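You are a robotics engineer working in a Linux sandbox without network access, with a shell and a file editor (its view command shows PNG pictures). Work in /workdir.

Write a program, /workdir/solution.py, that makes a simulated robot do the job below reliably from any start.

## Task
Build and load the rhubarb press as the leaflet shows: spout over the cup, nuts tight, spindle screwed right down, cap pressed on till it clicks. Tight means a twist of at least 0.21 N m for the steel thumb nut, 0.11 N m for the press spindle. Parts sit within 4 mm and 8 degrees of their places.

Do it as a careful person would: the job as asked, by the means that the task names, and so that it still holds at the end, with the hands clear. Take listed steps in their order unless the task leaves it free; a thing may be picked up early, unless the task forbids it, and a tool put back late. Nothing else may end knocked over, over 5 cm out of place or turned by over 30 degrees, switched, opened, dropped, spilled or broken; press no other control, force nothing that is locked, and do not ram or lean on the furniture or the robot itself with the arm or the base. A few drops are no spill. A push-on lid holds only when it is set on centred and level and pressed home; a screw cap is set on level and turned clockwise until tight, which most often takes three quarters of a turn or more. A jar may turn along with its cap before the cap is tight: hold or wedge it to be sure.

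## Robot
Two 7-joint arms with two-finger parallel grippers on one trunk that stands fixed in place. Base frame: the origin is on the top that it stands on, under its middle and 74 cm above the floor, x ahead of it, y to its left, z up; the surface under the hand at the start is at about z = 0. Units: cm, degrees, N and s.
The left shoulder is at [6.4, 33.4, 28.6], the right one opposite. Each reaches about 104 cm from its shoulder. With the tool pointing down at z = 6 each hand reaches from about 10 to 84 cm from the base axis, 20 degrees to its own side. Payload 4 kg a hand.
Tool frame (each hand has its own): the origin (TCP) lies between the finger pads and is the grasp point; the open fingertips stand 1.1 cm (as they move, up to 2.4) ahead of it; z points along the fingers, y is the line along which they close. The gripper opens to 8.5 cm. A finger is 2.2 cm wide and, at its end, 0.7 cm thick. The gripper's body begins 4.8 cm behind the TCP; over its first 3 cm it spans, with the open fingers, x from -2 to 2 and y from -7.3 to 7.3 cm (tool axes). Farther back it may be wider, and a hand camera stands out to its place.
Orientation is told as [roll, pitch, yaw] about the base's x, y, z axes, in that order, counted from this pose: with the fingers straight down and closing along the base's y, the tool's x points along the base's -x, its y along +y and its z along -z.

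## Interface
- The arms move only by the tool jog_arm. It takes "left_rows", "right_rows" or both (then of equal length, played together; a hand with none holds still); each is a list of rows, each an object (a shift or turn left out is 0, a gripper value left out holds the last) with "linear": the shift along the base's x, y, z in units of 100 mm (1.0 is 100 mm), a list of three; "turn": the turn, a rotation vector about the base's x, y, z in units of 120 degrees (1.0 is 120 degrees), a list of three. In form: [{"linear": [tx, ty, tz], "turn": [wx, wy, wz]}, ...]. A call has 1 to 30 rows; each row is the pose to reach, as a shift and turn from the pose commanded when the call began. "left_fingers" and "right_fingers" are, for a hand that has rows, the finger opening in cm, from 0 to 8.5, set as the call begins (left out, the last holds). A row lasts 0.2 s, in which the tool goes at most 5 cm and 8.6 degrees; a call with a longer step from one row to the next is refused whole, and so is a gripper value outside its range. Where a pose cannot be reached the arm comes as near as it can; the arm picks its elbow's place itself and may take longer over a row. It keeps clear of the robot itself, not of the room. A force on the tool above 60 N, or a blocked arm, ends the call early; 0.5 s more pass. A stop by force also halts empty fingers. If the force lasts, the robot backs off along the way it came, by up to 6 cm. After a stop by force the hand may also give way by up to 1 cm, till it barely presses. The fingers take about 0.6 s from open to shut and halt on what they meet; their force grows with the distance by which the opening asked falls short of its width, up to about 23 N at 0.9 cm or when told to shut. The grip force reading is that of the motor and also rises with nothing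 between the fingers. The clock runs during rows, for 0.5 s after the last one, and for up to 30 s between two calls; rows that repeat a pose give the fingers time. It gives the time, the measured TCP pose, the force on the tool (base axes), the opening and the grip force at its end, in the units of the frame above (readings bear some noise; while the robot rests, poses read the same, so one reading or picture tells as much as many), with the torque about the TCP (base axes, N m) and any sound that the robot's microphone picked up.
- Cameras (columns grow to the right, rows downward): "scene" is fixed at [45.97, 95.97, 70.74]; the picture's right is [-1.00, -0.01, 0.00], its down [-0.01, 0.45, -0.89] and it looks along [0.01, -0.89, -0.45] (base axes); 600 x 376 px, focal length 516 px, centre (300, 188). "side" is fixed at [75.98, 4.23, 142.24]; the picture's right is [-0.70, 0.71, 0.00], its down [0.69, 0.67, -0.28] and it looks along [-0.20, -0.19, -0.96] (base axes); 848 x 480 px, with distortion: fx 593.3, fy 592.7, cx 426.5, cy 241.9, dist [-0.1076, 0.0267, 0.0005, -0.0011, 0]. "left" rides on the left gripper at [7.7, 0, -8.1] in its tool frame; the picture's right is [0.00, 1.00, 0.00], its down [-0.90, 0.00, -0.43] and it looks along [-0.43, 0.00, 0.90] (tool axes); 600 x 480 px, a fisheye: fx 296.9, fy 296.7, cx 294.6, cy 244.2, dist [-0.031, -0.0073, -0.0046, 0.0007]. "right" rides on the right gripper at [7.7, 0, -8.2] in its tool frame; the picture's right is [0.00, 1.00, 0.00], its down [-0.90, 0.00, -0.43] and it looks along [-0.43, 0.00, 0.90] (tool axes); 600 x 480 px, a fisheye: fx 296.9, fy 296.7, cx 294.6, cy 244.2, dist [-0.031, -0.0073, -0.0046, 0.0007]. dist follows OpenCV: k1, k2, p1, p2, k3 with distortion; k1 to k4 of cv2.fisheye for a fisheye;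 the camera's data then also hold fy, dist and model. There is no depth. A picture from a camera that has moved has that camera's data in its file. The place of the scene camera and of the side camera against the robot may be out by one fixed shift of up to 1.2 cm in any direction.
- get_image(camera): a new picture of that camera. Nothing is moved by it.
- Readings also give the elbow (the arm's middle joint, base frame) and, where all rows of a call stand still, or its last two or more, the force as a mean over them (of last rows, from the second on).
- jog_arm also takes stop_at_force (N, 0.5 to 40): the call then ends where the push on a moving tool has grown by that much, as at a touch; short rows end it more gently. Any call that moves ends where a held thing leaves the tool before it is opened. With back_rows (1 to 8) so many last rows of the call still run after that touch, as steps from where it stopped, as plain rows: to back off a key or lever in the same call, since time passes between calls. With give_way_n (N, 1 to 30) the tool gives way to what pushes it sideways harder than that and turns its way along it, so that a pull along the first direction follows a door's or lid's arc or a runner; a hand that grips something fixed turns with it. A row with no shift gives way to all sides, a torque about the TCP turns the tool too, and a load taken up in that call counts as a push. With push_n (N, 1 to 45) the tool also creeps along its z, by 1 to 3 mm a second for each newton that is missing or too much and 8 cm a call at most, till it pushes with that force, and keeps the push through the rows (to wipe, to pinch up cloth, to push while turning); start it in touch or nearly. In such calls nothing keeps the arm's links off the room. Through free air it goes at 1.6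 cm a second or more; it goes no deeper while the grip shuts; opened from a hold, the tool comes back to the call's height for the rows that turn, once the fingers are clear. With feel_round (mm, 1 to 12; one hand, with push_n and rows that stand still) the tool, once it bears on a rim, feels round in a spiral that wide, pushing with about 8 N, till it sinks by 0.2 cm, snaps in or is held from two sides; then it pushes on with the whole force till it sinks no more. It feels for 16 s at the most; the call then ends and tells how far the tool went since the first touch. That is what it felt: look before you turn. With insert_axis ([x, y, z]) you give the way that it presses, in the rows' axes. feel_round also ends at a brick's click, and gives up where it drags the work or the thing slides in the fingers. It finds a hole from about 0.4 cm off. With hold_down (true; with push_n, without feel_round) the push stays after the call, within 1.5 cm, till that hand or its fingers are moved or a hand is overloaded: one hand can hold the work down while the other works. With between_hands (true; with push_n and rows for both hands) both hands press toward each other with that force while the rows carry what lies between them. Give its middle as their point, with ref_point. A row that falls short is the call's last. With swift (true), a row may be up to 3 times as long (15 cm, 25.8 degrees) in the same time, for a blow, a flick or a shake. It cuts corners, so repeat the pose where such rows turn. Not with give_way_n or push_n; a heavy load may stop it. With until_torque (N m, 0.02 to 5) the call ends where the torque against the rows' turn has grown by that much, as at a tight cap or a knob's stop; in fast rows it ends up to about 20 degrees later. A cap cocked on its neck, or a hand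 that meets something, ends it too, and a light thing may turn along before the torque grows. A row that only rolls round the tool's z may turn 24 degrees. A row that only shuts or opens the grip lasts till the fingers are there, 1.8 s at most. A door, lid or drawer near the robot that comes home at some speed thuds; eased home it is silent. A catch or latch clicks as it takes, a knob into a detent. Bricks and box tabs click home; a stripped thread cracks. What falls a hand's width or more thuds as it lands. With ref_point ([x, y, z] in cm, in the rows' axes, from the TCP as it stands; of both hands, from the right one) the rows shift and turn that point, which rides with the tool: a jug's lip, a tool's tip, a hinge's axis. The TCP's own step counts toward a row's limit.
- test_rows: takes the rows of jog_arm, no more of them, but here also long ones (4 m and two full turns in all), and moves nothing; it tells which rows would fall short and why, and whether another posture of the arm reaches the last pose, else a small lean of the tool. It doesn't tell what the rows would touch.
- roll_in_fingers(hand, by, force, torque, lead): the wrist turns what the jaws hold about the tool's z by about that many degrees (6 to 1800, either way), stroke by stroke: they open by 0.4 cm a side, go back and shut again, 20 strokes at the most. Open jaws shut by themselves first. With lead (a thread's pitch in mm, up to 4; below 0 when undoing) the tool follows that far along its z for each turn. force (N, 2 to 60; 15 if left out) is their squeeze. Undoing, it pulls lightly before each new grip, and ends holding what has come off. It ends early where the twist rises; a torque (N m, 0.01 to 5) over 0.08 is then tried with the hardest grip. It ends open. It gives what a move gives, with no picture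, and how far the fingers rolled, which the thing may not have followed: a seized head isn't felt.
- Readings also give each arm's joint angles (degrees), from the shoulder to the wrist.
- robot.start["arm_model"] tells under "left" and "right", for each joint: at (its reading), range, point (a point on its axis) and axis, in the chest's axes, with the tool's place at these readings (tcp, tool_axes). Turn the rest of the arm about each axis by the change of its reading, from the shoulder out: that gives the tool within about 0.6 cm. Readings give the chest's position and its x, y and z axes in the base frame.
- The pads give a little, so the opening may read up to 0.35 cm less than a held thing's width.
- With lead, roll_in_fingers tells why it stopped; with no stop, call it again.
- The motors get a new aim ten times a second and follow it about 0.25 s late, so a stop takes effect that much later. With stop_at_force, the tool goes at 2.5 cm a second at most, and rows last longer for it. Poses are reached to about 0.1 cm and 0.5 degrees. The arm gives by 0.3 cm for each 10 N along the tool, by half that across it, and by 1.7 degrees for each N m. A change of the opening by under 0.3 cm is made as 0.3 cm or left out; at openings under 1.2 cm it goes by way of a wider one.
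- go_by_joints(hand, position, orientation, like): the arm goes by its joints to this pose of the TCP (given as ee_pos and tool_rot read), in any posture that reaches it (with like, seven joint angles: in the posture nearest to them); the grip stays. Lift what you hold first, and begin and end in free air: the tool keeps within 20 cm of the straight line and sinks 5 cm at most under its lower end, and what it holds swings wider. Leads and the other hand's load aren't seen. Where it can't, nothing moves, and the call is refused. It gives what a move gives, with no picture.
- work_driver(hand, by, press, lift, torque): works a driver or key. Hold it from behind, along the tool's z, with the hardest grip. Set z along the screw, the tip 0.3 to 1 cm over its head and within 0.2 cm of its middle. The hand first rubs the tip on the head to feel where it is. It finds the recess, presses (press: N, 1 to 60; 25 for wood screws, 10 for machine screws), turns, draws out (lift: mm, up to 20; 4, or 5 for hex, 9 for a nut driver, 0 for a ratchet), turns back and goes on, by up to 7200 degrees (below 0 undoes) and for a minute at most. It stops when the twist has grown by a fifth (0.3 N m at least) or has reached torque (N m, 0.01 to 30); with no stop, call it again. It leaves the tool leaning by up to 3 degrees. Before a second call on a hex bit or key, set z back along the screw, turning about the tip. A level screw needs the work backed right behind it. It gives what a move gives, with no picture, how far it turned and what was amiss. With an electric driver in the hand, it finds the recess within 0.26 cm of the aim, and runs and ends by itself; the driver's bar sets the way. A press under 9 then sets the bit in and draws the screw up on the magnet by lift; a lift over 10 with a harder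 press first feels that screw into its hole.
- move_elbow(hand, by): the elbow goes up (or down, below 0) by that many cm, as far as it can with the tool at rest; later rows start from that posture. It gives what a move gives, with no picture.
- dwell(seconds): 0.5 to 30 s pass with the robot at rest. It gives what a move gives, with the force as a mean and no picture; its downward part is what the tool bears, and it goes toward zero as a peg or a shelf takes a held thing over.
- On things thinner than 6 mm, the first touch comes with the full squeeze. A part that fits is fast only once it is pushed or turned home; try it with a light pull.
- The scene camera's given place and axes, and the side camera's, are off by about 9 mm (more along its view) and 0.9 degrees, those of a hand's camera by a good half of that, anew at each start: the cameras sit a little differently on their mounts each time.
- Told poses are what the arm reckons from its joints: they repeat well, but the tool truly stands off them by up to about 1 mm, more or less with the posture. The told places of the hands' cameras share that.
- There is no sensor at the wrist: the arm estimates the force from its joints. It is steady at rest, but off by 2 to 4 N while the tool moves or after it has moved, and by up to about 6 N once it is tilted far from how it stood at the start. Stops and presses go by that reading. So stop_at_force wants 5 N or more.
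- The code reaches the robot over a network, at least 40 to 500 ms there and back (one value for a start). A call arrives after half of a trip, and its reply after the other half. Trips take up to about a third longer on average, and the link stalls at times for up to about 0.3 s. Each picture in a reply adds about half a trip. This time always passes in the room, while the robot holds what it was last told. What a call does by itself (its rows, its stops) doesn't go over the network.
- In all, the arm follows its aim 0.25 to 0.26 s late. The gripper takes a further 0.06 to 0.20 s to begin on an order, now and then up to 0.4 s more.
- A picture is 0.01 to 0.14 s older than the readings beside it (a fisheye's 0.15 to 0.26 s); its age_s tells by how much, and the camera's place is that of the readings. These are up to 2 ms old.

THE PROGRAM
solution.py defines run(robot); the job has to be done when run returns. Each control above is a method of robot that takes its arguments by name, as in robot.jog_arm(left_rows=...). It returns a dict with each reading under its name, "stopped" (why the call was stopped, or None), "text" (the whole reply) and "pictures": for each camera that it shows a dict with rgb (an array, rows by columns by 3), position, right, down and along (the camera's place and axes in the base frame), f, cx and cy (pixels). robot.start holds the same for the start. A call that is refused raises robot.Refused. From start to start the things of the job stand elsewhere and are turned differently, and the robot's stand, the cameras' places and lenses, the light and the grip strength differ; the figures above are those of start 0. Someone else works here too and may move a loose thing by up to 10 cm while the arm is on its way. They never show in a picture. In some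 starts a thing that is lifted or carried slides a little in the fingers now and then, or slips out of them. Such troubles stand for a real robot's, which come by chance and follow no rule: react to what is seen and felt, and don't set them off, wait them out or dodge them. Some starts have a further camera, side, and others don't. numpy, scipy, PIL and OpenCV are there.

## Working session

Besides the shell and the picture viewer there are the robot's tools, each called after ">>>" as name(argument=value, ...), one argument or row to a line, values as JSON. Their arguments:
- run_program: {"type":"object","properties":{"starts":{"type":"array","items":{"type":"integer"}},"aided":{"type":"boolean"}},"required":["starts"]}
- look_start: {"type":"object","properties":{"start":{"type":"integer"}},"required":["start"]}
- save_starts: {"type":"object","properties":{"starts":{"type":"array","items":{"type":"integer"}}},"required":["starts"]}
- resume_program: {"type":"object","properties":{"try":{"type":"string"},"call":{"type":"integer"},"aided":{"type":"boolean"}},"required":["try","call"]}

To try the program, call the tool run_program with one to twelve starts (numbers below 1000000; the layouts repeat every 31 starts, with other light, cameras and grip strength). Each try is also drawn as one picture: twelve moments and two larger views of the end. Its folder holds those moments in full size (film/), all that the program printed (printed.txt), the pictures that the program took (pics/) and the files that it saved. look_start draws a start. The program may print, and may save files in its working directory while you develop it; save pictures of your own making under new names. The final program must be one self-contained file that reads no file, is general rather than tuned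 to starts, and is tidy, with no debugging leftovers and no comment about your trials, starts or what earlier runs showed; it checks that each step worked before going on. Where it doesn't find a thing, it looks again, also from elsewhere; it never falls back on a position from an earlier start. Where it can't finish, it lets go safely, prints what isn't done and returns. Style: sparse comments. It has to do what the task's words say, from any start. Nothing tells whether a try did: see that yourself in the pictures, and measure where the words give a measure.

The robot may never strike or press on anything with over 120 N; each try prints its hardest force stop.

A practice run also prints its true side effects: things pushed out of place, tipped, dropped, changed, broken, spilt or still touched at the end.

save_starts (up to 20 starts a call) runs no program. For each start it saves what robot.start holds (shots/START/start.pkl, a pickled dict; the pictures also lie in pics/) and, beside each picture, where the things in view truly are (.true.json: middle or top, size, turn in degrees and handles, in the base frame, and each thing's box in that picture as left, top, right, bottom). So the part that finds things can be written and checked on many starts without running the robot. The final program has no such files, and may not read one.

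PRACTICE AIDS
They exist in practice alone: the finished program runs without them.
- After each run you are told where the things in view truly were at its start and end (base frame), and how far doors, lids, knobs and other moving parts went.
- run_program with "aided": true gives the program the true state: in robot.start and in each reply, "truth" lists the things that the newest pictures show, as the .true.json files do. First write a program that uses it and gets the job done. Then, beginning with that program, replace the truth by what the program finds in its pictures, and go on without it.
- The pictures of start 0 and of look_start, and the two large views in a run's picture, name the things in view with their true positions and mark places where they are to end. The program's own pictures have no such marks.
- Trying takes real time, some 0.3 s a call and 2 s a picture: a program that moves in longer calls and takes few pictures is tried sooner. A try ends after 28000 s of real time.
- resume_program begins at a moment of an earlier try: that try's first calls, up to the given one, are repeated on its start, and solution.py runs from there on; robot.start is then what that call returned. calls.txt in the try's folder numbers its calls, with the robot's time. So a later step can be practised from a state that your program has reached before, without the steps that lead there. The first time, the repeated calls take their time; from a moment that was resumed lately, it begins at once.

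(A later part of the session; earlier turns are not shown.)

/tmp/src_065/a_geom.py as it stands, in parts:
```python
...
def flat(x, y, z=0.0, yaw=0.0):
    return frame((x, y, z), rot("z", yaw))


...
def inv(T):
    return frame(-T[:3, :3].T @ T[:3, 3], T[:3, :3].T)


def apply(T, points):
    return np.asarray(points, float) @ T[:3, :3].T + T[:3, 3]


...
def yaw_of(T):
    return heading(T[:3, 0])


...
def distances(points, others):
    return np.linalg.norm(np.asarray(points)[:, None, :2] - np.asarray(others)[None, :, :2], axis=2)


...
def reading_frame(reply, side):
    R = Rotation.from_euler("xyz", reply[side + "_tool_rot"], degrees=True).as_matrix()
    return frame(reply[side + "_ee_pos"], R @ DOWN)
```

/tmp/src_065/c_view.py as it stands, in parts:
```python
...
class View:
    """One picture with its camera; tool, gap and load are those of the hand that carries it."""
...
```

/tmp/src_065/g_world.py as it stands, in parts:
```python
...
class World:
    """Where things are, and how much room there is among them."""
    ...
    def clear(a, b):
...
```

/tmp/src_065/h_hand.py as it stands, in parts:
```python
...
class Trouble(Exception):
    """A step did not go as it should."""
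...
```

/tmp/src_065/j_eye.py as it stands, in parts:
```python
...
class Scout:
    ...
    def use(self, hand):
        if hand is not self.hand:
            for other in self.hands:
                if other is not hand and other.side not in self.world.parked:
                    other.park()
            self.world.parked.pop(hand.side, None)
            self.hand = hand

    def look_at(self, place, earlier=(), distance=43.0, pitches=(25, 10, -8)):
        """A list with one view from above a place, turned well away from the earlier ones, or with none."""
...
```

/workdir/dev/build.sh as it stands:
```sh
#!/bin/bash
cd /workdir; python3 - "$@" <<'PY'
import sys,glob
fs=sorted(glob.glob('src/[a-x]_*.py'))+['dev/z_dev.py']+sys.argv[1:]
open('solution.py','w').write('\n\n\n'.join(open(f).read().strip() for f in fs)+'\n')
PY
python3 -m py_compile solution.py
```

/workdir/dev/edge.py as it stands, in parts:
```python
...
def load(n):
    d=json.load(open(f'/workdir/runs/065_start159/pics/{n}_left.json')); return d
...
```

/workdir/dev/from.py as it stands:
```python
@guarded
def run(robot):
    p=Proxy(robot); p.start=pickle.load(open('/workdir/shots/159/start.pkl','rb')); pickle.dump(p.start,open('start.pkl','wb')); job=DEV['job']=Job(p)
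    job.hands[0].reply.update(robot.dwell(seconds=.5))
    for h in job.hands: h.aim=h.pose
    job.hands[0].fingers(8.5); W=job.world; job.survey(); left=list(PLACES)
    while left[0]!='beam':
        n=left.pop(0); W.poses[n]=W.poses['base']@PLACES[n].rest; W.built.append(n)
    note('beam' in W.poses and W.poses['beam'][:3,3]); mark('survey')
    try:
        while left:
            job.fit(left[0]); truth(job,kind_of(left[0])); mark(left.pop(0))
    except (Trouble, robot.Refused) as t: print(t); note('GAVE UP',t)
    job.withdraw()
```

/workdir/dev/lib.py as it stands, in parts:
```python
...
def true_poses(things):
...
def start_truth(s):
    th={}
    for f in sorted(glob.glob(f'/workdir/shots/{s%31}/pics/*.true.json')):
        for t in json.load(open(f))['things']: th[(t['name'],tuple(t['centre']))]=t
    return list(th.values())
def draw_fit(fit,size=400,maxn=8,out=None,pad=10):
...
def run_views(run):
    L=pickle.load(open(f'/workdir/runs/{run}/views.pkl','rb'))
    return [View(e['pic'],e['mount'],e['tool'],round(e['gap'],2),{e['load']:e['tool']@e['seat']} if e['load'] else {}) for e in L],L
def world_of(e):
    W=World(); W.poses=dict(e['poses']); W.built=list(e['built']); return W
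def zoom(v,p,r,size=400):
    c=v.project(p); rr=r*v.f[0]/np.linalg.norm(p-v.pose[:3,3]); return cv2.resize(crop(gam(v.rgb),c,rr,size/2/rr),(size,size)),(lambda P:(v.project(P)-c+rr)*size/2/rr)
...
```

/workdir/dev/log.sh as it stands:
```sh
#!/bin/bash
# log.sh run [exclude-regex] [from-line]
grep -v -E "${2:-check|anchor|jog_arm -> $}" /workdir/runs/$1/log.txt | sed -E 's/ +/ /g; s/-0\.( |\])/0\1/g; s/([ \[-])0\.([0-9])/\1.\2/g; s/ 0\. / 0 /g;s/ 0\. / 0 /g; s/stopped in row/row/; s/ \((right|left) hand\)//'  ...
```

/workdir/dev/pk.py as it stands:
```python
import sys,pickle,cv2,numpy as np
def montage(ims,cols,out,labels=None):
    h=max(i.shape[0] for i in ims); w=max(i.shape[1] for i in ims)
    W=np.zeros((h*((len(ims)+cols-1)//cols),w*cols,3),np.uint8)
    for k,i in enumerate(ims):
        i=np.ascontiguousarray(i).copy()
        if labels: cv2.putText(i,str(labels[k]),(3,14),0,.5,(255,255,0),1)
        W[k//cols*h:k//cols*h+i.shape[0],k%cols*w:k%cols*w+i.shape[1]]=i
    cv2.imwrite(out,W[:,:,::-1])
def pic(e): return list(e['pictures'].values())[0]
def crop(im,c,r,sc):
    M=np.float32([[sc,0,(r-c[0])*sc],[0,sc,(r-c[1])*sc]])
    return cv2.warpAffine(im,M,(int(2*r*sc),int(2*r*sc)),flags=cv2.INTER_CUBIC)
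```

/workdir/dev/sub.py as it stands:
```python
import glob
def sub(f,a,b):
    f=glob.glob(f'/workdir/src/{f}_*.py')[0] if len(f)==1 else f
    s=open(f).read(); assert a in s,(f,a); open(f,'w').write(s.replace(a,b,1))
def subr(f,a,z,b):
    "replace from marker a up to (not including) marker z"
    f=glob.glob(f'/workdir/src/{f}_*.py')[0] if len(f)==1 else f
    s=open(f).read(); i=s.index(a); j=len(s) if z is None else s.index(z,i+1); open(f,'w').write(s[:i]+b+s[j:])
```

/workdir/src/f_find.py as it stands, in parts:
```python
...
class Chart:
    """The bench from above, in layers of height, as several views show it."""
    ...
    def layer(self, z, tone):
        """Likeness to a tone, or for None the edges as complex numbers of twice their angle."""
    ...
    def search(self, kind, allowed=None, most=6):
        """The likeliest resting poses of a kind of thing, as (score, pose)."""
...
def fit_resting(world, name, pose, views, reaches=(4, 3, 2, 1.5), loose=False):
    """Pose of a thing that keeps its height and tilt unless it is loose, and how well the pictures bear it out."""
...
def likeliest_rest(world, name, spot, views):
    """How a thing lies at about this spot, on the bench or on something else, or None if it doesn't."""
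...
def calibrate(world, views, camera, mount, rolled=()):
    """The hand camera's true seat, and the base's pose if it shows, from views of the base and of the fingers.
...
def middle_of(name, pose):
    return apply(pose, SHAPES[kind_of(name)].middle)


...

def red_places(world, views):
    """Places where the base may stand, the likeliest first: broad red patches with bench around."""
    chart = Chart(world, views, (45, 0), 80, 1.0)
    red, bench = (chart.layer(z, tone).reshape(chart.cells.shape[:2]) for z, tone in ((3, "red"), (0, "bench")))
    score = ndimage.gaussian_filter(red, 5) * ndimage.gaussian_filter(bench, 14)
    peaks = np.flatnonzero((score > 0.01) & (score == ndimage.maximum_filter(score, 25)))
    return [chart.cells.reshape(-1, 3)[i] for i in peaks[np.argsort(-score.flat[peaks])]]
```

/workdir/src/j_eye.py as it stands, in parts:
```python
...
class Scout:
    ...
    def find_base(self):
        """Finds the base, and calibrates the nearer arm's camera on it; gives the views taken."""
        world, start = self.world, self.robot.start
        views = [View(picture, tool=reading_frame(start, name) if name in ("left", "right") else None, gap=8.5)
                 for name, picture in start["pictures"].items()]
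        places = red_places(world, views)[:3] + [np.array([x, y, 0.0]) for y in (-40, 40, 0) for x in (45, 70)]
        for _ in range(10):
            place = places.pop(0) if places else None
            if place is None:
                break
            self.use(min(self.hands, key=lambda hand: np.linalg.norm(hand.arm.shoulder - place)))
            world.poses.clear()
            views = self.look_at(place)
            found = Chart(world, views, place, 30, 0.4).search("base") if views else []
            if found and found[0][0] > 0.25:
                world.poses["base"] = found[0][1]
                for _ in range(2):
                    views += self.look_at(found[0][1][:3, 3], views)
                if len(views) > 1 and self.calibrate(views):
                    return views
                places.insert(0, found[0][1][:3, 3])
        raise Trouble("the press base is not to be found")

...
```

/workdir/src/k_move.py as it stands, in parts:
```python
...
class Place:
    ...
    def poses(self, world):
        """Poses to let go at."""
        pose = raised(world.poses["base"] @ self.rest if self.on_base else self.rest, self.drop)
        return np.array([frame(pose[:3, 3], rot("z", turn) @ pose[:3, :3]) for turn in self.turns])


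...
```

>>> resume_program(
  try="065_start159",
  call=285,
  aided=true,
)

```text
start 159: the program ran to its end; ended at 473 s after 13 calls; force stops 1, the hardest at 60 N; side effects: none; picture: runs/068_start159/film.png
truly, at the start (base frame, cm): press base middle [42.8, 47.0, 9.2], turned -135.0 degrees; juice cup middle [21.1, 39.4, 1.8], turned 98.0 degrees; juice strainer middle [26.6, 55.2, 1.3], turned -120.0 degrees; juice pan middle [54.8, 62.8, 1.1], turned -61.0 degrees; press basket middle [59.3, 84.1, 2.9], turned -35.0 degrees; rhubarb pulp bag middle [61.4, 44.1, 0.9], turned -10.0 degrees; drain disc middle [72.4, 53.5, 0.5], turned 57.0 degrees; rhubarb pulp bag middle [43.1, 71.4, 0.9], turned 109.0 degrees; press plate middle [70.6, 73.2, 1.4], turned 155.0 degrees; press beam middle [17.0, 12.7, 0.9], turned -91.0 degrees; press handle middle [38.2, 19.0, 0.7], turned 33.0 degrees; steel thumb nut middle [30.7, 36.4, 0.8], turned -103.0 degrees; steel thumb nut middle [34.5, 31.9, 0.8], turned -45.0 degrees; press spindle middle [28.1, 30.2, 1.5], turned 75.0 degrees; spindle cap middle [14.8, 29.9, 0.9], turned 29.0 degrees; spindle holder middle [29.2, 25.2, 2.3], turned -115.0 degrees
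truly, at the end (base frame, cm): press base middle [42.8, 47.0, 9.2], turned -135.0 degrees; juice cup middle [38.6, 51.0, 2.8], turned 38.0 degrees; juice strainer middle [38.6, 51.0, 4.1], turned -150.0 degrees; juice pan middle [44.2, 45.3, 6.7], turned -131.0 degrees; press basket middle [45.2, 44.5, 8.9], turned -47.0 degrees; press plate middle [45.3, 44.5, 11.9], turned 79.0 degrees; press beam middle [19.1, 12.0, 1.7], turned -78.0 degrees; press handle middle [38.2, 19.0, 0.7], turned 33.0 degrees; steel thumb nut middle [30.7, 36.4, 0.8], turned -103.0 degrees; steel thumb nut middle [34.5, 31.9, 0.8], turned -45.0 degrees; press spindle middle [28.1, 30.2, 1.5], turned 75.0 degrees; spindle cap middle [14.8, 29.9, 0.9], turned 29.0 degrees
EXC Trouble('stopped on the way: stopped (right hand): the force on the tool passed its limit at 60 N (the readings are from after the stop); the commanded pose is now the measured one') swing:1202 < travel:1219 < visit:1258 < look_at:1427 < find_base:1472 < survey:1504
```

```bash
cd /workdir; cat runs/068_start159/log.txt | cut -c1-220; tail -15 runs/068_start159/calls.txt; ls runs/068_start159/film runs/068_start159/pics | tr '\n' ' '
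```

```text
[12|p2] go_by_joints -> stops so far: 1, the hardest at 60 N | stopped (right hand): the force on the tool passed its limit at 60 N (the readings are from after the stop); the commanded pose is now the measured one
[12|p2] EXC Trouble('stopped on the way: stopped (right hand): the force on the tool passed its limit at 60 N (the readings are from after the stop); the commanded pose is now the measured one') swing:1202 < travel:1219 
284 445.1 s jog_arm
285 450.6 s go_by_joints
286 451.7 s dwell
287 453.4 s jog_arm
288 454.3 s jog_arm
289 455.2 s go_by_joints
290 458.1 s go_by_joints
291 459.1 s dwell
292 459.2 s get_image
293 463.1 s go_by_joints
294 464.1 s dwell
295 464.2 s get_image
296 465.8 s jog_arm
297 469.1 s go_by_joints
298 473.3 s go_by_joints
runs/068_start159/film: 00_445s.png 01_445s.png 02_445s.png 03_469s.png 04_469s.png 05_469s.png 06_469s.png 07_469s.png 08_469s.png 09_473s.png 10_473s.png 11_473s.png  runs/068_start159/pics: 329_left.json 329_left.png 332_left.json 332_left.png 
```

View /workdir/runs/068_start159/film.png

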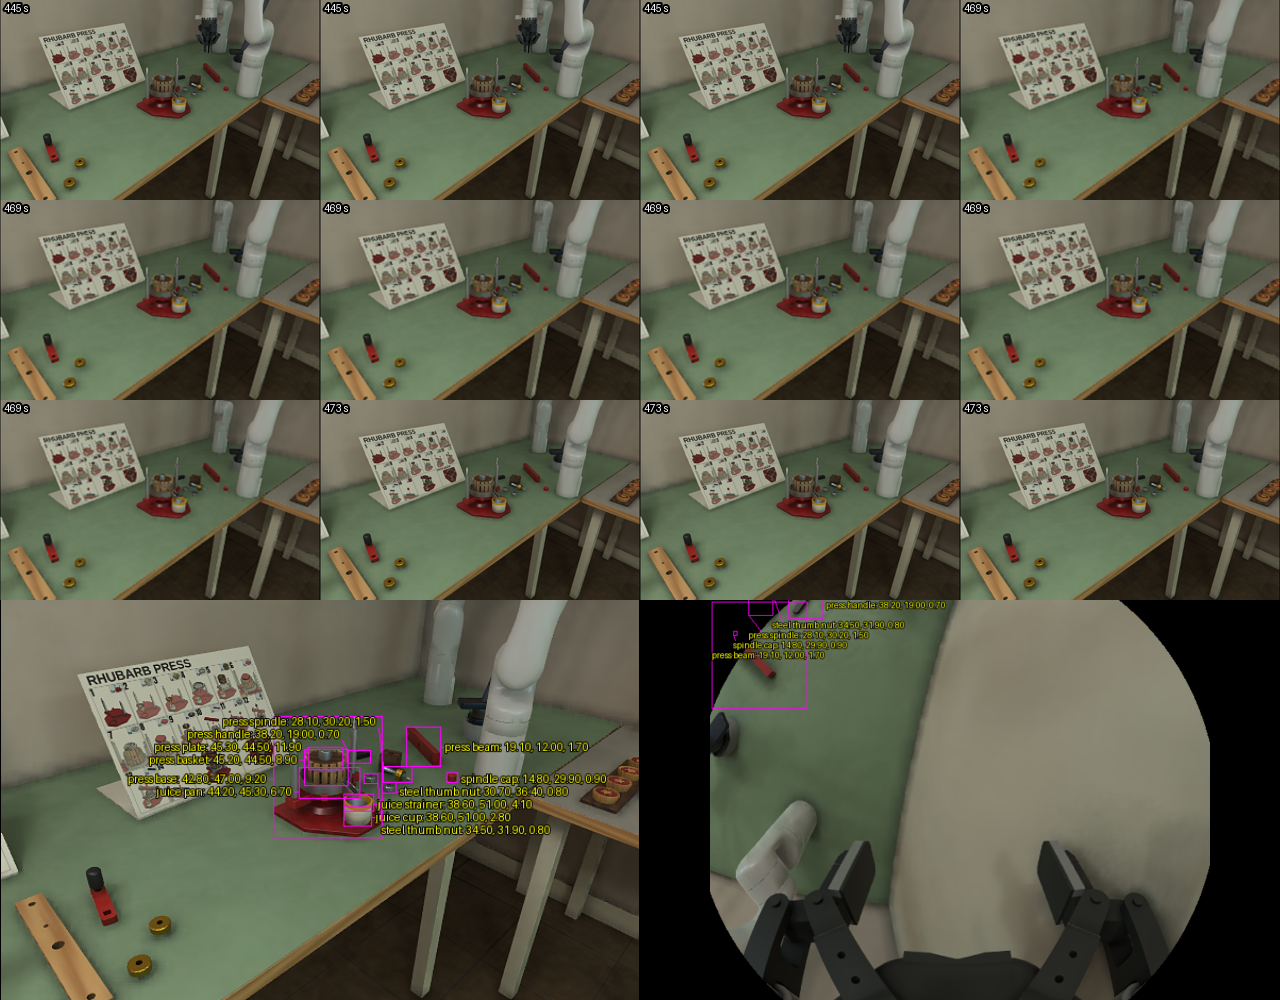

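```bash
cd /workdir; python3 - <<'E'
import sys; sys.path.insert(0,'dev')
from sub import *
subr('f','def red_places',None,'''def likely_places(world, views):
    """Places where the base may stand, the likeliest first: broad red patches with bench around, then the open bench."""
    chart = Chart(world, views, (45, 0), 80, 1.0)
    red, bench = (chart.layer(z, tone).reshape(chart.cells.shape[:2]) for z, tone in ((3, "red"), (0, "bench")))
    cells, bench, places = chart.cells.reshape(-1, 3), ndimage.gaussian_filter(bench, 14, mode="constant"), []
    inland = (ndimage.distance_transform_edt(chart.bench()[1]) > 15).ravel() & (cells[:, 0] > 20) & (np.linalg.norm(cells, axis=1) < 90)
    for score, least, count in (((ndimage.gaussian_filter(red, 5) * bench).ravel(), 0.01, 2), (bench.ravel() * inland, 0.1, 5)):
        while len(places) < count:
            if places:
                score = score * (distances(cells, places).min(1) > 25) * inland
            if score.max() < least:
                break
            places.append(cells[score.argmax()])
    return places
''')
subr('j','        places = red_places','        raise Trouble("the press base','''        places = likely_places(world, views)
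        for _ in range(8):
            if not places:
                break
            place, views, found = places.pop(0), [], []
            self.use(min(self.hands, key=lambda hand: np.linalg.norm(hand.arm.shoulder - place)))
            world.poses.clear()
            for _ in range(2):
                if not found:
                    views += self.look_at(place, views)
                    found = [pose for view in views[-1:] for score, pose in Chart(world, [view], place, 30, 0.4).search("base") if score > 0.25]
            if found:
                world.poses["base"] = found[0]
                for _ in range(2):
                    views += self.look_at(found[0][:3, 3], views)
                if len(views) > 1 and self.calibrate(views):
                    return views
                places.insert(0, found[0][:3, 3])
''')
E
cat > dev/places.py <<'E'
import sys; sys.path.insert(0,'/workdir/dev')
from lib import *
for s in range(31):
    st=pickle.load(open(f'/workdir/shots/{s}/start.pkl','rb')); P=true_poses(start_truth(s))
    V=[View(p,tool=reading_frame(st,n) if n in('left','right') else None,gap=8.5) for n,p in st['pictures'].items()]
    L=likely_places(World(),V); lf=P.get('leaflet')
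    print(s,len(V),round(np.linalg.norm(L[0][:2]-P['base'][:2,3])),[tuple(map(int,p[:2])) for p in L], None if lf is None else [int(apply(inv(lf),p)[1]) for p in L])
E
python3 dev/places.py
```

```text
0 4 2 [(45, -29), (21, 3), (66, -55), (21, -37)] [-19, -25, -16, 2]
1 4 1 [(52, -37), (21, -10), (67, -60), (27, -35)] [-22, -19, -17, -6]
2 4 2 [(54, -36), (25, -17), (71, -55), (21, 8), (29, -42)] [-15, -7, -14, -22, 6]
3 4 3 [(56, -32), (21, -8), (46, -9), (25, 17), (74, -51)] [-18, -16, -30, -39, -14]
4 4 3 [(43, 47), (21, 13), (39, -5), (47, 19), (25, -26)] None
5 4 1 [(51, -37), (21, -13), (70, -56), (26, -38)] [-22, -12, -26, -1]
6 4 2 [(44, -29), (21, 8), (22, -17), (65, -53), (21, -42)] [-23, -35, -17, -18, 1]
7 4 2 [(43, -35), (21, -8), (69, -55)] None
8 4 1 [(45, -31), (21, -17), (60, -52), (22, -42)] [-22, -12, -20, 2]
9 4 5 [(54, -32), (21, -10), (29, -34), (63, -56)] [-27, -19, -8, -16]
10 4 2 [(52, -36), (21, -9), (26, -34), (69, -57), (44, -60)] [-25, -23, -8, -21, -2]
11 4 4 [(46, -27), (21, -5), (58, -54), (21, -31), (33, -53)] [-24, -15, -19, -1, 0]
12 4 3 [(29, -51), (39, -6), (32, 19), (23, -26)] [-18, -27, -19, -11]
13 4 1 [(51, -38), (28, -27), (29, -2), (69, -57), (30, -52)] [-23, -16, -35, -21, 0]
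14 4 3 [(42, 46), (25, 8), (28, -17), (74, 51), (49, -3)] [-26, -3, 19, -14, 18]
15 4 4 [(32, -62), (22, -24), (35, 9)] [-24, -19, -36]
16 4 3 [(49, -36), (29, -1), (26, -26), (70, -56), (28, -51)] [-21, -33, -12, -20, 4]
17 4 3 [(52, -36), (25, -9), (27, -34), (70, -56)] [-21, -22, -5, -19]
18 4 2 [(49, -34), (21, -16), (24, -41), (71, -55), (46, -59)] None
19 4 5 [(45, -29), (21, -14), (62, -57), (22, -39)] [-25, -24, -11, -4]
20 4 1 [(51, -37), (29, -12), (71, -55)] None
21 4 1 [(48, -39), (27, -16), (69, -57), (23, -41), (46, -67)] [-16, -17, -18, 2, 5]
22 4 2 [(49, -36), (21, -14), (68, -58), (24, -39)] [-22, -22, -16, -4]
23 4 3 [(29, -60), (39, -21), (34, 12)] [-19, -31, -28]
24 4 3 [(23, -43), (21, 5), (29, 29), (31, -18), (21, -68)] None
25 4 4 [(46, -26), (21, -3), (21, -29), (66, -55), (41, -51)] [-26, -27, -8, -18, -4]
26 4 2 [(52, -36), (31, -2), (21, -25), (69, -57), (30, -49)] [-23, -29, -6, -22, 2]
27 4 2 [(49, -36), (27, -12), (72, -53), (24, -37)] None
28 4 2 [(43, -33), (21, -16), (64, -56), (21, -45)] [-20, -18, -16, 3]
29 4 3 [(47, -39), (24, -15), (69, -57), (21, -40)] [-16, -9, -25, 6]
30 4 1 [(59, -30), (26, -4), (74, -51), (22, 21), (34, -28)] [-21, -15, -17, -30, -4]
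```

```bash
cd /workdir; cat >> dev/from.py <<'E'
_cs=Chart.search
Chart.search=lambda s,kind,*a,**k: [(1,flat(45.27,44.53,0,-135))] if kind=='base' else _cs(s,kind,*a,**k)
E
dev/build.sh dev/from.py
```

```text
(no output)
```

>>> resume_program(
  try="065_start159",
  call=285,
  aided=true,
)

```text
start 159: the program ran to its end; ended at 12896 s after 1073 calls; force stops 0; side effects: none; picture: runs/069_start159/film.png
truly, at the start (base frame, cm): press base middle [42.8, 47.0, 9.2], turned -135.0 degrees; juice cup middle [21.1, 39.4, 1.8], turned 98.0 degrees; juice strainer middle [26.6, 55.2, 1.3], turned -120.0 degrees; juice pan middle [54.8, 62.8, 1.1], turned -61.0 degrees; press basket middle [59.3, 84.1, 2.9], turned -35.0 degrees; rhubarb pulp bag middle [61.4, 44.1, 0.9], turned -10.0 degrees; drain disc middle [72.4, 53.5, 0.5], turned 57.0 degrees; rhubarb pulp bag middle [43.1, 71.4, 0.9], turned 109.0 degrees; press plate middle [70.6, 73.2, 1.4], turned 155.0 degrees; press beam middle [17.0, 12.7, 0.9], turned -91.0 degrees; press handle middle [38.2, 19.0, 0.7], turned 33.0 degrees; steel thumb nut middle [30.7, 36.4, 0.8], turned -103.0 degrees; steel thumb nut middle [34.5, 31.9, 0.8], turned -45.0 degrees; press spindle middle [28.1, 30.2, 1.5], turned 75.0 degrees; spindle cap middle [14.8, 29.9, 0.9], turned 29.0 degrees; spindle holder middle [29.2, 25.2, 2.3], turned -115.0 degrees
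truly, at the end (base frame, cm): press base middle [42.7, 47.0, 9.2], turned -135.0 degrees; juice cup middle [38.6, 51.0, 2.8], turned 38.0 degrees; juice strainer middle [38.6, 50.9, 4.1], turned -150.0 degrees; juice pan middle [44.2, 45.2, 6.7], turned -131.0 degrees; press basket middle [45.2, 44.4, 8.9], turned -47.0 degrees; press plate middle [45.3, 44.4, 11.9], turned 79.0 degrees; press beam middle [45.2, 44.5, 16.7], turned -135.0 degrees; press handle middle [38.2, 19.0, 0.7], turned 33.0 degrees; steel thumb nut middle [39.3, 38.6, 18.4], turned -39.0 degrees; steel thumb nut middle [51.1, 50.3, 18.4], turned -24.0 degrees; press spindle middle [45.1, 44.5, 17.3], turned -112.0 degrees; spindle cap middle [14.8, 29.9, 0.9], turned 29.0 degrees
beam: not where they were: beam
beam: no hand can get hold of the beam
spindle: the spindle does not get tight
spindle: the spindle does not get tight
spindle: the spindle does not get tight
spindle: the spindle does not get tight
spindle: the spindle does not get tight
spindle: the spindle does not get tight
spindle: the spindle does not get tight
spindle: the spindle does not get tight
spindle: the spindle does not get tight
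spindle: the spindle does not get tight
spindle: the spindle does not get tight
spindle: the spindle does not get tight
spindle: the spindle does not get tight
spindle: the spindle does not get tight
spindle: the spindle does not get tight
spindle: the spindle does not get tight
spindle: the spindle does not get tight
spindle: the spindle does not get tight
the spindle could not be fitted
```

```bash
cd /workdir; r=$(ls runs | tail -1); echo $r; dev/log.sh $r 'check|anchor|rolled|roll_in|jog_arm -> (row|$)' | head -70
```

```text
069_start159
[13|p3] calibrated 3 [ .04 -.55 -.56 .3 -.38 -.17] [45.15 44.47 0 ]
[23|p6] calibrated 6 [ 0 -.7 -.59 .17 -.39 .11] [45.22 44.44 0 ]
[23|p6] survey 3 missing ['beam', 'pan', 'basket', 'disc', 'plate', 'strainer', 'bag1', 'bag2', 'cup'] wanted 4
[26|p7] survey 4 missing ['beam', 'pan', 'basket', 'disc', 'plate', 'strainer', 'bag1', 'bag2', 'cup'] wanted 110
[36|p10] survey 7 missing ['pan', 'basket', 'disc', 'plate', 'strainer', 'bag1', 'bag2', 'cup'] wanted 47
[46|p13] survey 10 missing ['pan', 'basket', 'disc', 'plate', 'strainer', 'bag1', 'bag2', 'cup'] wanted 19
[57|p16] survey 13 missing ['pan', 'basket', 'disc', 'plate', 'strainer', 'bag1', 'bag2', 'cup'] wanted 5
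[67|p19] [18.85 11.96 0 ]
[67|p19] MARK survey 157 s
[67|p19] ways beam (16, 10)
[71|p20] search beam 1 False
[80|p23] rests beam .53 [-43, 51] free .60 72 90.65 -.12 [19.29 10.68 1.61]
[80|p23] TROUBLE beam not where they were: beam
[83|p23] stroke left beam (np.float64(101.79320852872269), 0) [4.26 .89 0 ]
[85|p23] jog_arm -> row 15: force
[89|p24] search beam 1 False
[98|p27] rests beam .43 [-50, 26] free .49 46 90.55 -.12 [21.13 9.91 1.59]
[100|p27] stroke left beam (np.float64(105.28991735468044), 0) [ 4.2 1.15 0 ]
[102|p27] jog_arm -> row 11: force
[106|p28] search beam 1 False
[115|p31] rests beam .49 [-36, 45] free .51 52 90.63 -.05 [21.83 10.44 1.66]
[117|p31] stroke left beam (np.float64(-72.09888960992188), 0) [-4.14 -1.34 0 ]
[124|p32] search beam 1 False
[134|p35] rests beam .80 [-16, 158] free .82 164 90.47 -.04 [18.38 11.5 1.67]
[136|p35] stroke left beam (np.float64(101.76023206730608), 0) [4.26 .89 0 ]
[142|p36] search beam 1 False
[151|p39] rests beam .58 [-10, 63] free .60 71 90.43 -.10 [21.47 10.91 1.62]
[153|p39] stroke left beam (np.float64(-258.5848105653987), 0) [-4.26 -.86 0 ]
[155|p39] jog_arm -> row 14: force
[159|p40] search beam 1 [-1.09 1.95]
[168|p43] rests beam .81 [170, -26] free .83 179 .67 -.07 [17.96 11.54 .86]
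[168|p43] TROUBLE beam no hand can get hold of the beam
[172|p44] search beam 1 [-.01 0 ]
[181|p47] rests beam .79 [168, -30] free .82 178 .60 -.07 [17.97 11.54 .86]
[181|p47] ways beam (25, 10)
[188|p48] gripped beam 3.40 [-1.2 .3 1.1]
[190|p49]#1 seat beam .67 [-.08 .05 .01 0 -.05 .1 ]
[195|p50]#2 load beam .65 .10 .70 False
[199|p51]#4 load beam .68 -.08 .69 False
[202|p51] jog_arm -> row 11: force
[202|p51] lowered -.06 [-.2 1.8 -.7]
[207|p52]#6 inspect beam .71 .72 [ .01 -.02] .20
[209|p53] TRUTH beam[-.18 -.02 16.7 ] y0 t180
[209|p53] MARK beam 553 s
[209|p53] ways nut1 (26, 0)
[219|p54] gripped nut1 2.76 [.1 2.8 .9]
[221|p55]#7 seat nut1 .66 [ 0 -.01 0 0 0 0 ]
[228|p56]#8 load nut1 .63 -.07 .66 False
[232|p57]#10 load nut1 .62 -.05 .64 False
[235|p57] jog_arm -> row 7: force
[235|p57] lowered .07 [0. .2 2.4]
[237|p57] jog_arm -> row 7: force
[265|p61]#12 measure nut1 .60 [ 8.2 -.05 17.58] -90.00
[267|p62] TRUTH nut[ 8.14 -.08 18.4 ] y90 t0 nut[16.41 1.27 .8 ] y90 t0
[267|p62] MARK nut1 740 s
[267|p62] ways nut2 (26, 0)
[275|p63] gripped nut2 2.81 [.4 .9 .6]
[277|p64]#13 seat nut2 .62 [ .01 .02 0 0 -.01 0 ]
[283|p65]#14 load nut2 .62 -.06 .66 False
[287|p66]#16 load nut2 .62 .02 .65 False
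[290|p66] jog_arm -> row 8: force
[290|p66] lowered -.02 [.5 1.3 1.8]
[292|p66] jog_arm -> row 7: force
[320|p70]#18 measure nut2 .61 [-8.34 -.07 17.59] -75.00
[322|p71] TRUTH nut[ 8.2 -.05 18.4 ] y90 t0 nut[-8.35 -.14 18.4 ] y106 t0
[322|p71] MARK nut2 935 s
[322|p71] ways spindle None
[322|p71] stage left spindle 4.80 [38.54 8.44] 119.27 8.00 94.00 77.40
[330|p72] gripped spindle 2.96 [-1.8 2. 1.3]
[332|p73]#19 seat spindle .45 [-.07 -.14 0 0 .01 .7 ]
```

```bash
cd /workdir; dev/log.sh 069_start159 'check|anchor|roll_in|jog_arm -> $' | sed -n '/stage left spindle/,$p' | head -36; python3 - <<'E'
import sys; sys.path.insert(0,'dev')
from lib import *
V,L=run_views('069_start159'); ims=[]
for i in (44,45,46,47,48,50,51):
    v,e=V[i],L[i]; T=e['tool']@e['seat'] if e['load']=='beam' else e['poses'].get('beam',L[47]['poses']['beam'])
    if i<47: T=L[47]['poses']['beam']
    ims.append(zoom(v,apply(T,[0,0,1.8]),1.6,220)[0])
V,L=run_views('064_start151')
for v,e in zip(V,L):
    if e['load']=='beam': ims.append(zoom(v,apply(e['tool']@e['seat'],[0,0,1.8]),1.6,220)[0])
    elif 'beam' in e['built'] and len(ims)<14: ims.append(zoom(v,apply(e['poses']['beam'],[0,0,1.8]),1.6,220)[0])
montage(ims[:14],7,'pics/m1.png')
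E
```

```text
[322|p71] stage left spindle 4.80 [38.54 8.44] 119.27 8.00 94.00 77.40
[330|p72] gripped spindle 2.96 [-1.8 2. 1.3]
[332|p73]#19 seat spindle .45 [-.07 -.14 0 0 .01 .7 ]
[336|p74]#20 load spindle .42 -.12 .48 False
[338|p74] jog_arm -> row 6: force
[338|p74] lowered .21 [.3 2.6 .3]
[340|p74] ways spindle (20, 35)
[347|p75] gripped spindle 2.96 [-1.1 .4 -.6]
[349|p76]#21 seat spindle .56 [-.2 -.02 -.02 -.01 .03 .62]
[354|p77]#22 load spindle .54 -.11 .61 False [-.06 -.07 -.11 .16 -.45 0 ]
[358|p78]#24 load spindle .57 -.09 .58 False [ .01 -.02 -.09 -.17 .05 0 ]
[361|p78] lowered -.38 [0. .6 2.2]
[363|p79]#25 load spindle .60 -.09 .58 False [ 0 .03 -.09 -.6 -.09 0 ]
[374|p80] rolled 720.00 .65 .63 101.10
[376|p80] rolled 720.00 .30 .94 101.10
[378|p80] rolled 720.00 .00 1.36 101.20
[380|p80] rolled 720.00 .00 1.26 101.00
[382|p80] rolled 720.00 .00 1.25 100.60
[384|p80] rolled 720.00 .00 1.25 100.50
[386|p80] rolled 720.00 .00 1.25 100.90
[388|p80] rolled 720.00 .00 1.37 101.40
[390|p80] rolled 720.00 .00 1.37 101.50
[392|p80] rolled 720.00 .00 1.25 101.20
[393|p80] TROUBLE spindle the spindle does not get tight
[404|p83]#27 measure spindle .57 [ .03 .04 13.48] -151.28
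[411|p84] rolled 720.00 .00 -.04 175.50
[413|p84] rolled 720.00 .00 .14 175.10
[415|p84] rolled 720.00 .00 .20 174.90
[417|p84] rolled 720.00 .00 .18 175.10
[419|p84] rolled 720.00 .00 -.03 175.40
[421|p84] rolled 720.00 .00 .11 175.60
[423|p84] rolled 720.00 .00 .08 175.20
[425|p84] rolled 720.00 .00 .04 175.20
[427|p84] rolled 720.00 .00 -.16 175.00
[429|p84] rolled 720.00 .00 .00 175.30
[430|p84] TROUBLE spindle the spindle does not get tight
```

View /workdir/pics/m1.png

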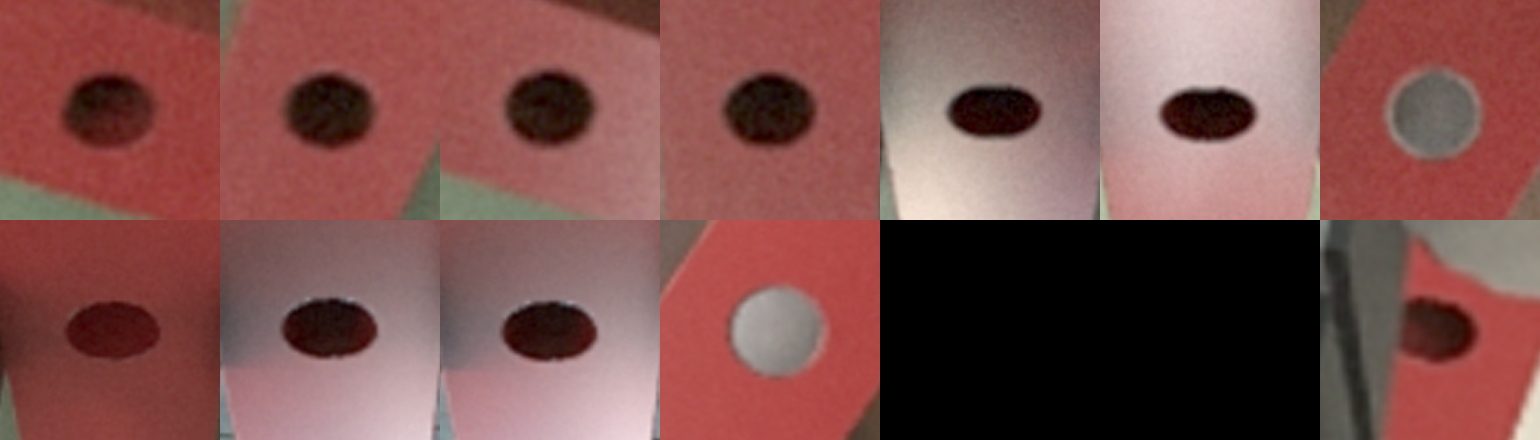

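```bash
cd /workdir; cat > dev/edge.py <<'E'
import sys; sys.path.insert(0,'/workdir/dev')
from lib import *
V,L=run_views('069_start159'); ims=[]
for last in (22,26,30,34,38,42):
    e=L[last]; W=world_of(e); W.poses.pop('beam',None); t=[t for t in e['truth'] if 'beam' in t['name']][0]
    spot=e['poses']['beam'][:3,3]; t0=time.time()
    T=likeliest_rest(W,'beam',spot,V[last-2:last+1])
    print('  ',spot,t['centre'],t['yaw'],t['tilt'],'->',middle_of('beam',T)-t['centre'],round(yaw_of(T)),round(time.time()-t0))
    if last in(22,26): ims+=draw_fit(fit_resting(W,'beam',T,V[last-2:last+1],(1.5,))[1],size=400)
montage(ims,3,'/workdir/pics/m1.png')
E
python3 dev/edge.py
```

```text
rests beam 0.5288933849634663 [-43, 51] free 0.5970655620757199 72 90.65036864429169 -0.11664677073396446 [19.29 10.68  1.61]
   [19.6   9.21  0.  ] [19.1, 12.0, 1.7] -78.0 90 -> [ 0.38 -2.17  0.  ] 102 21
rests beam 0.43083614120067537 [-50, 26] free 0.4898968445816576 46 90.55459642174425 -0.12052776844847068 [21.13  9.91  1.59]
   [21.27  9.12  0.  ] [20.5, 12.3, 1.7] -74.0 90 -> [ 0.63 -2.39  0.02] 105 20
rests beam 0.48924374700734324 [-36, 45] free 0.5111515906788543 52 90.6305488297565 -0.05280507862316508 [21.83 10.44  1.66]
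   [21.89 10.09  0.  ] [21.2, 12.5, 1.7] -72.0 90 -> [ 0.63 -2.04  0.  ] 108 20
rests beam 0.797576052479069 [-16, 158] free 0.8171799407256943 164 90.47157938623907 -0.04223255024457595 [18.38 11.5   1.67]
   [18.36 10.91  0.  ] [18.4, 11.6, 1.7] -78.0 90 -> [-0.02 -0.1   0.  ] 102 20
rests beam 0.5834622895004035 [-10, 63] free 0.6013145158878871 71 90.42780593732338 -0.10031280665223252 [21.47 10.91  1.62]
   [21.68 10.03  0.  ] [21.3, 12.2, 1.7] -78.0 90 -> [ 0.33 -2.06  0.  ] 101 21
rests beam 0.805185283863811 [170, -26] free 0.8275749790877343 179 0.6731308343871973 -0.0697118539676813 [17.96 11.54  0.86]
   [17.99 11.57  0.  ] [18.0, 11.6, 0.9] -81.0 180 -> [-0.02 -0.08  0.  ] 99 21
```

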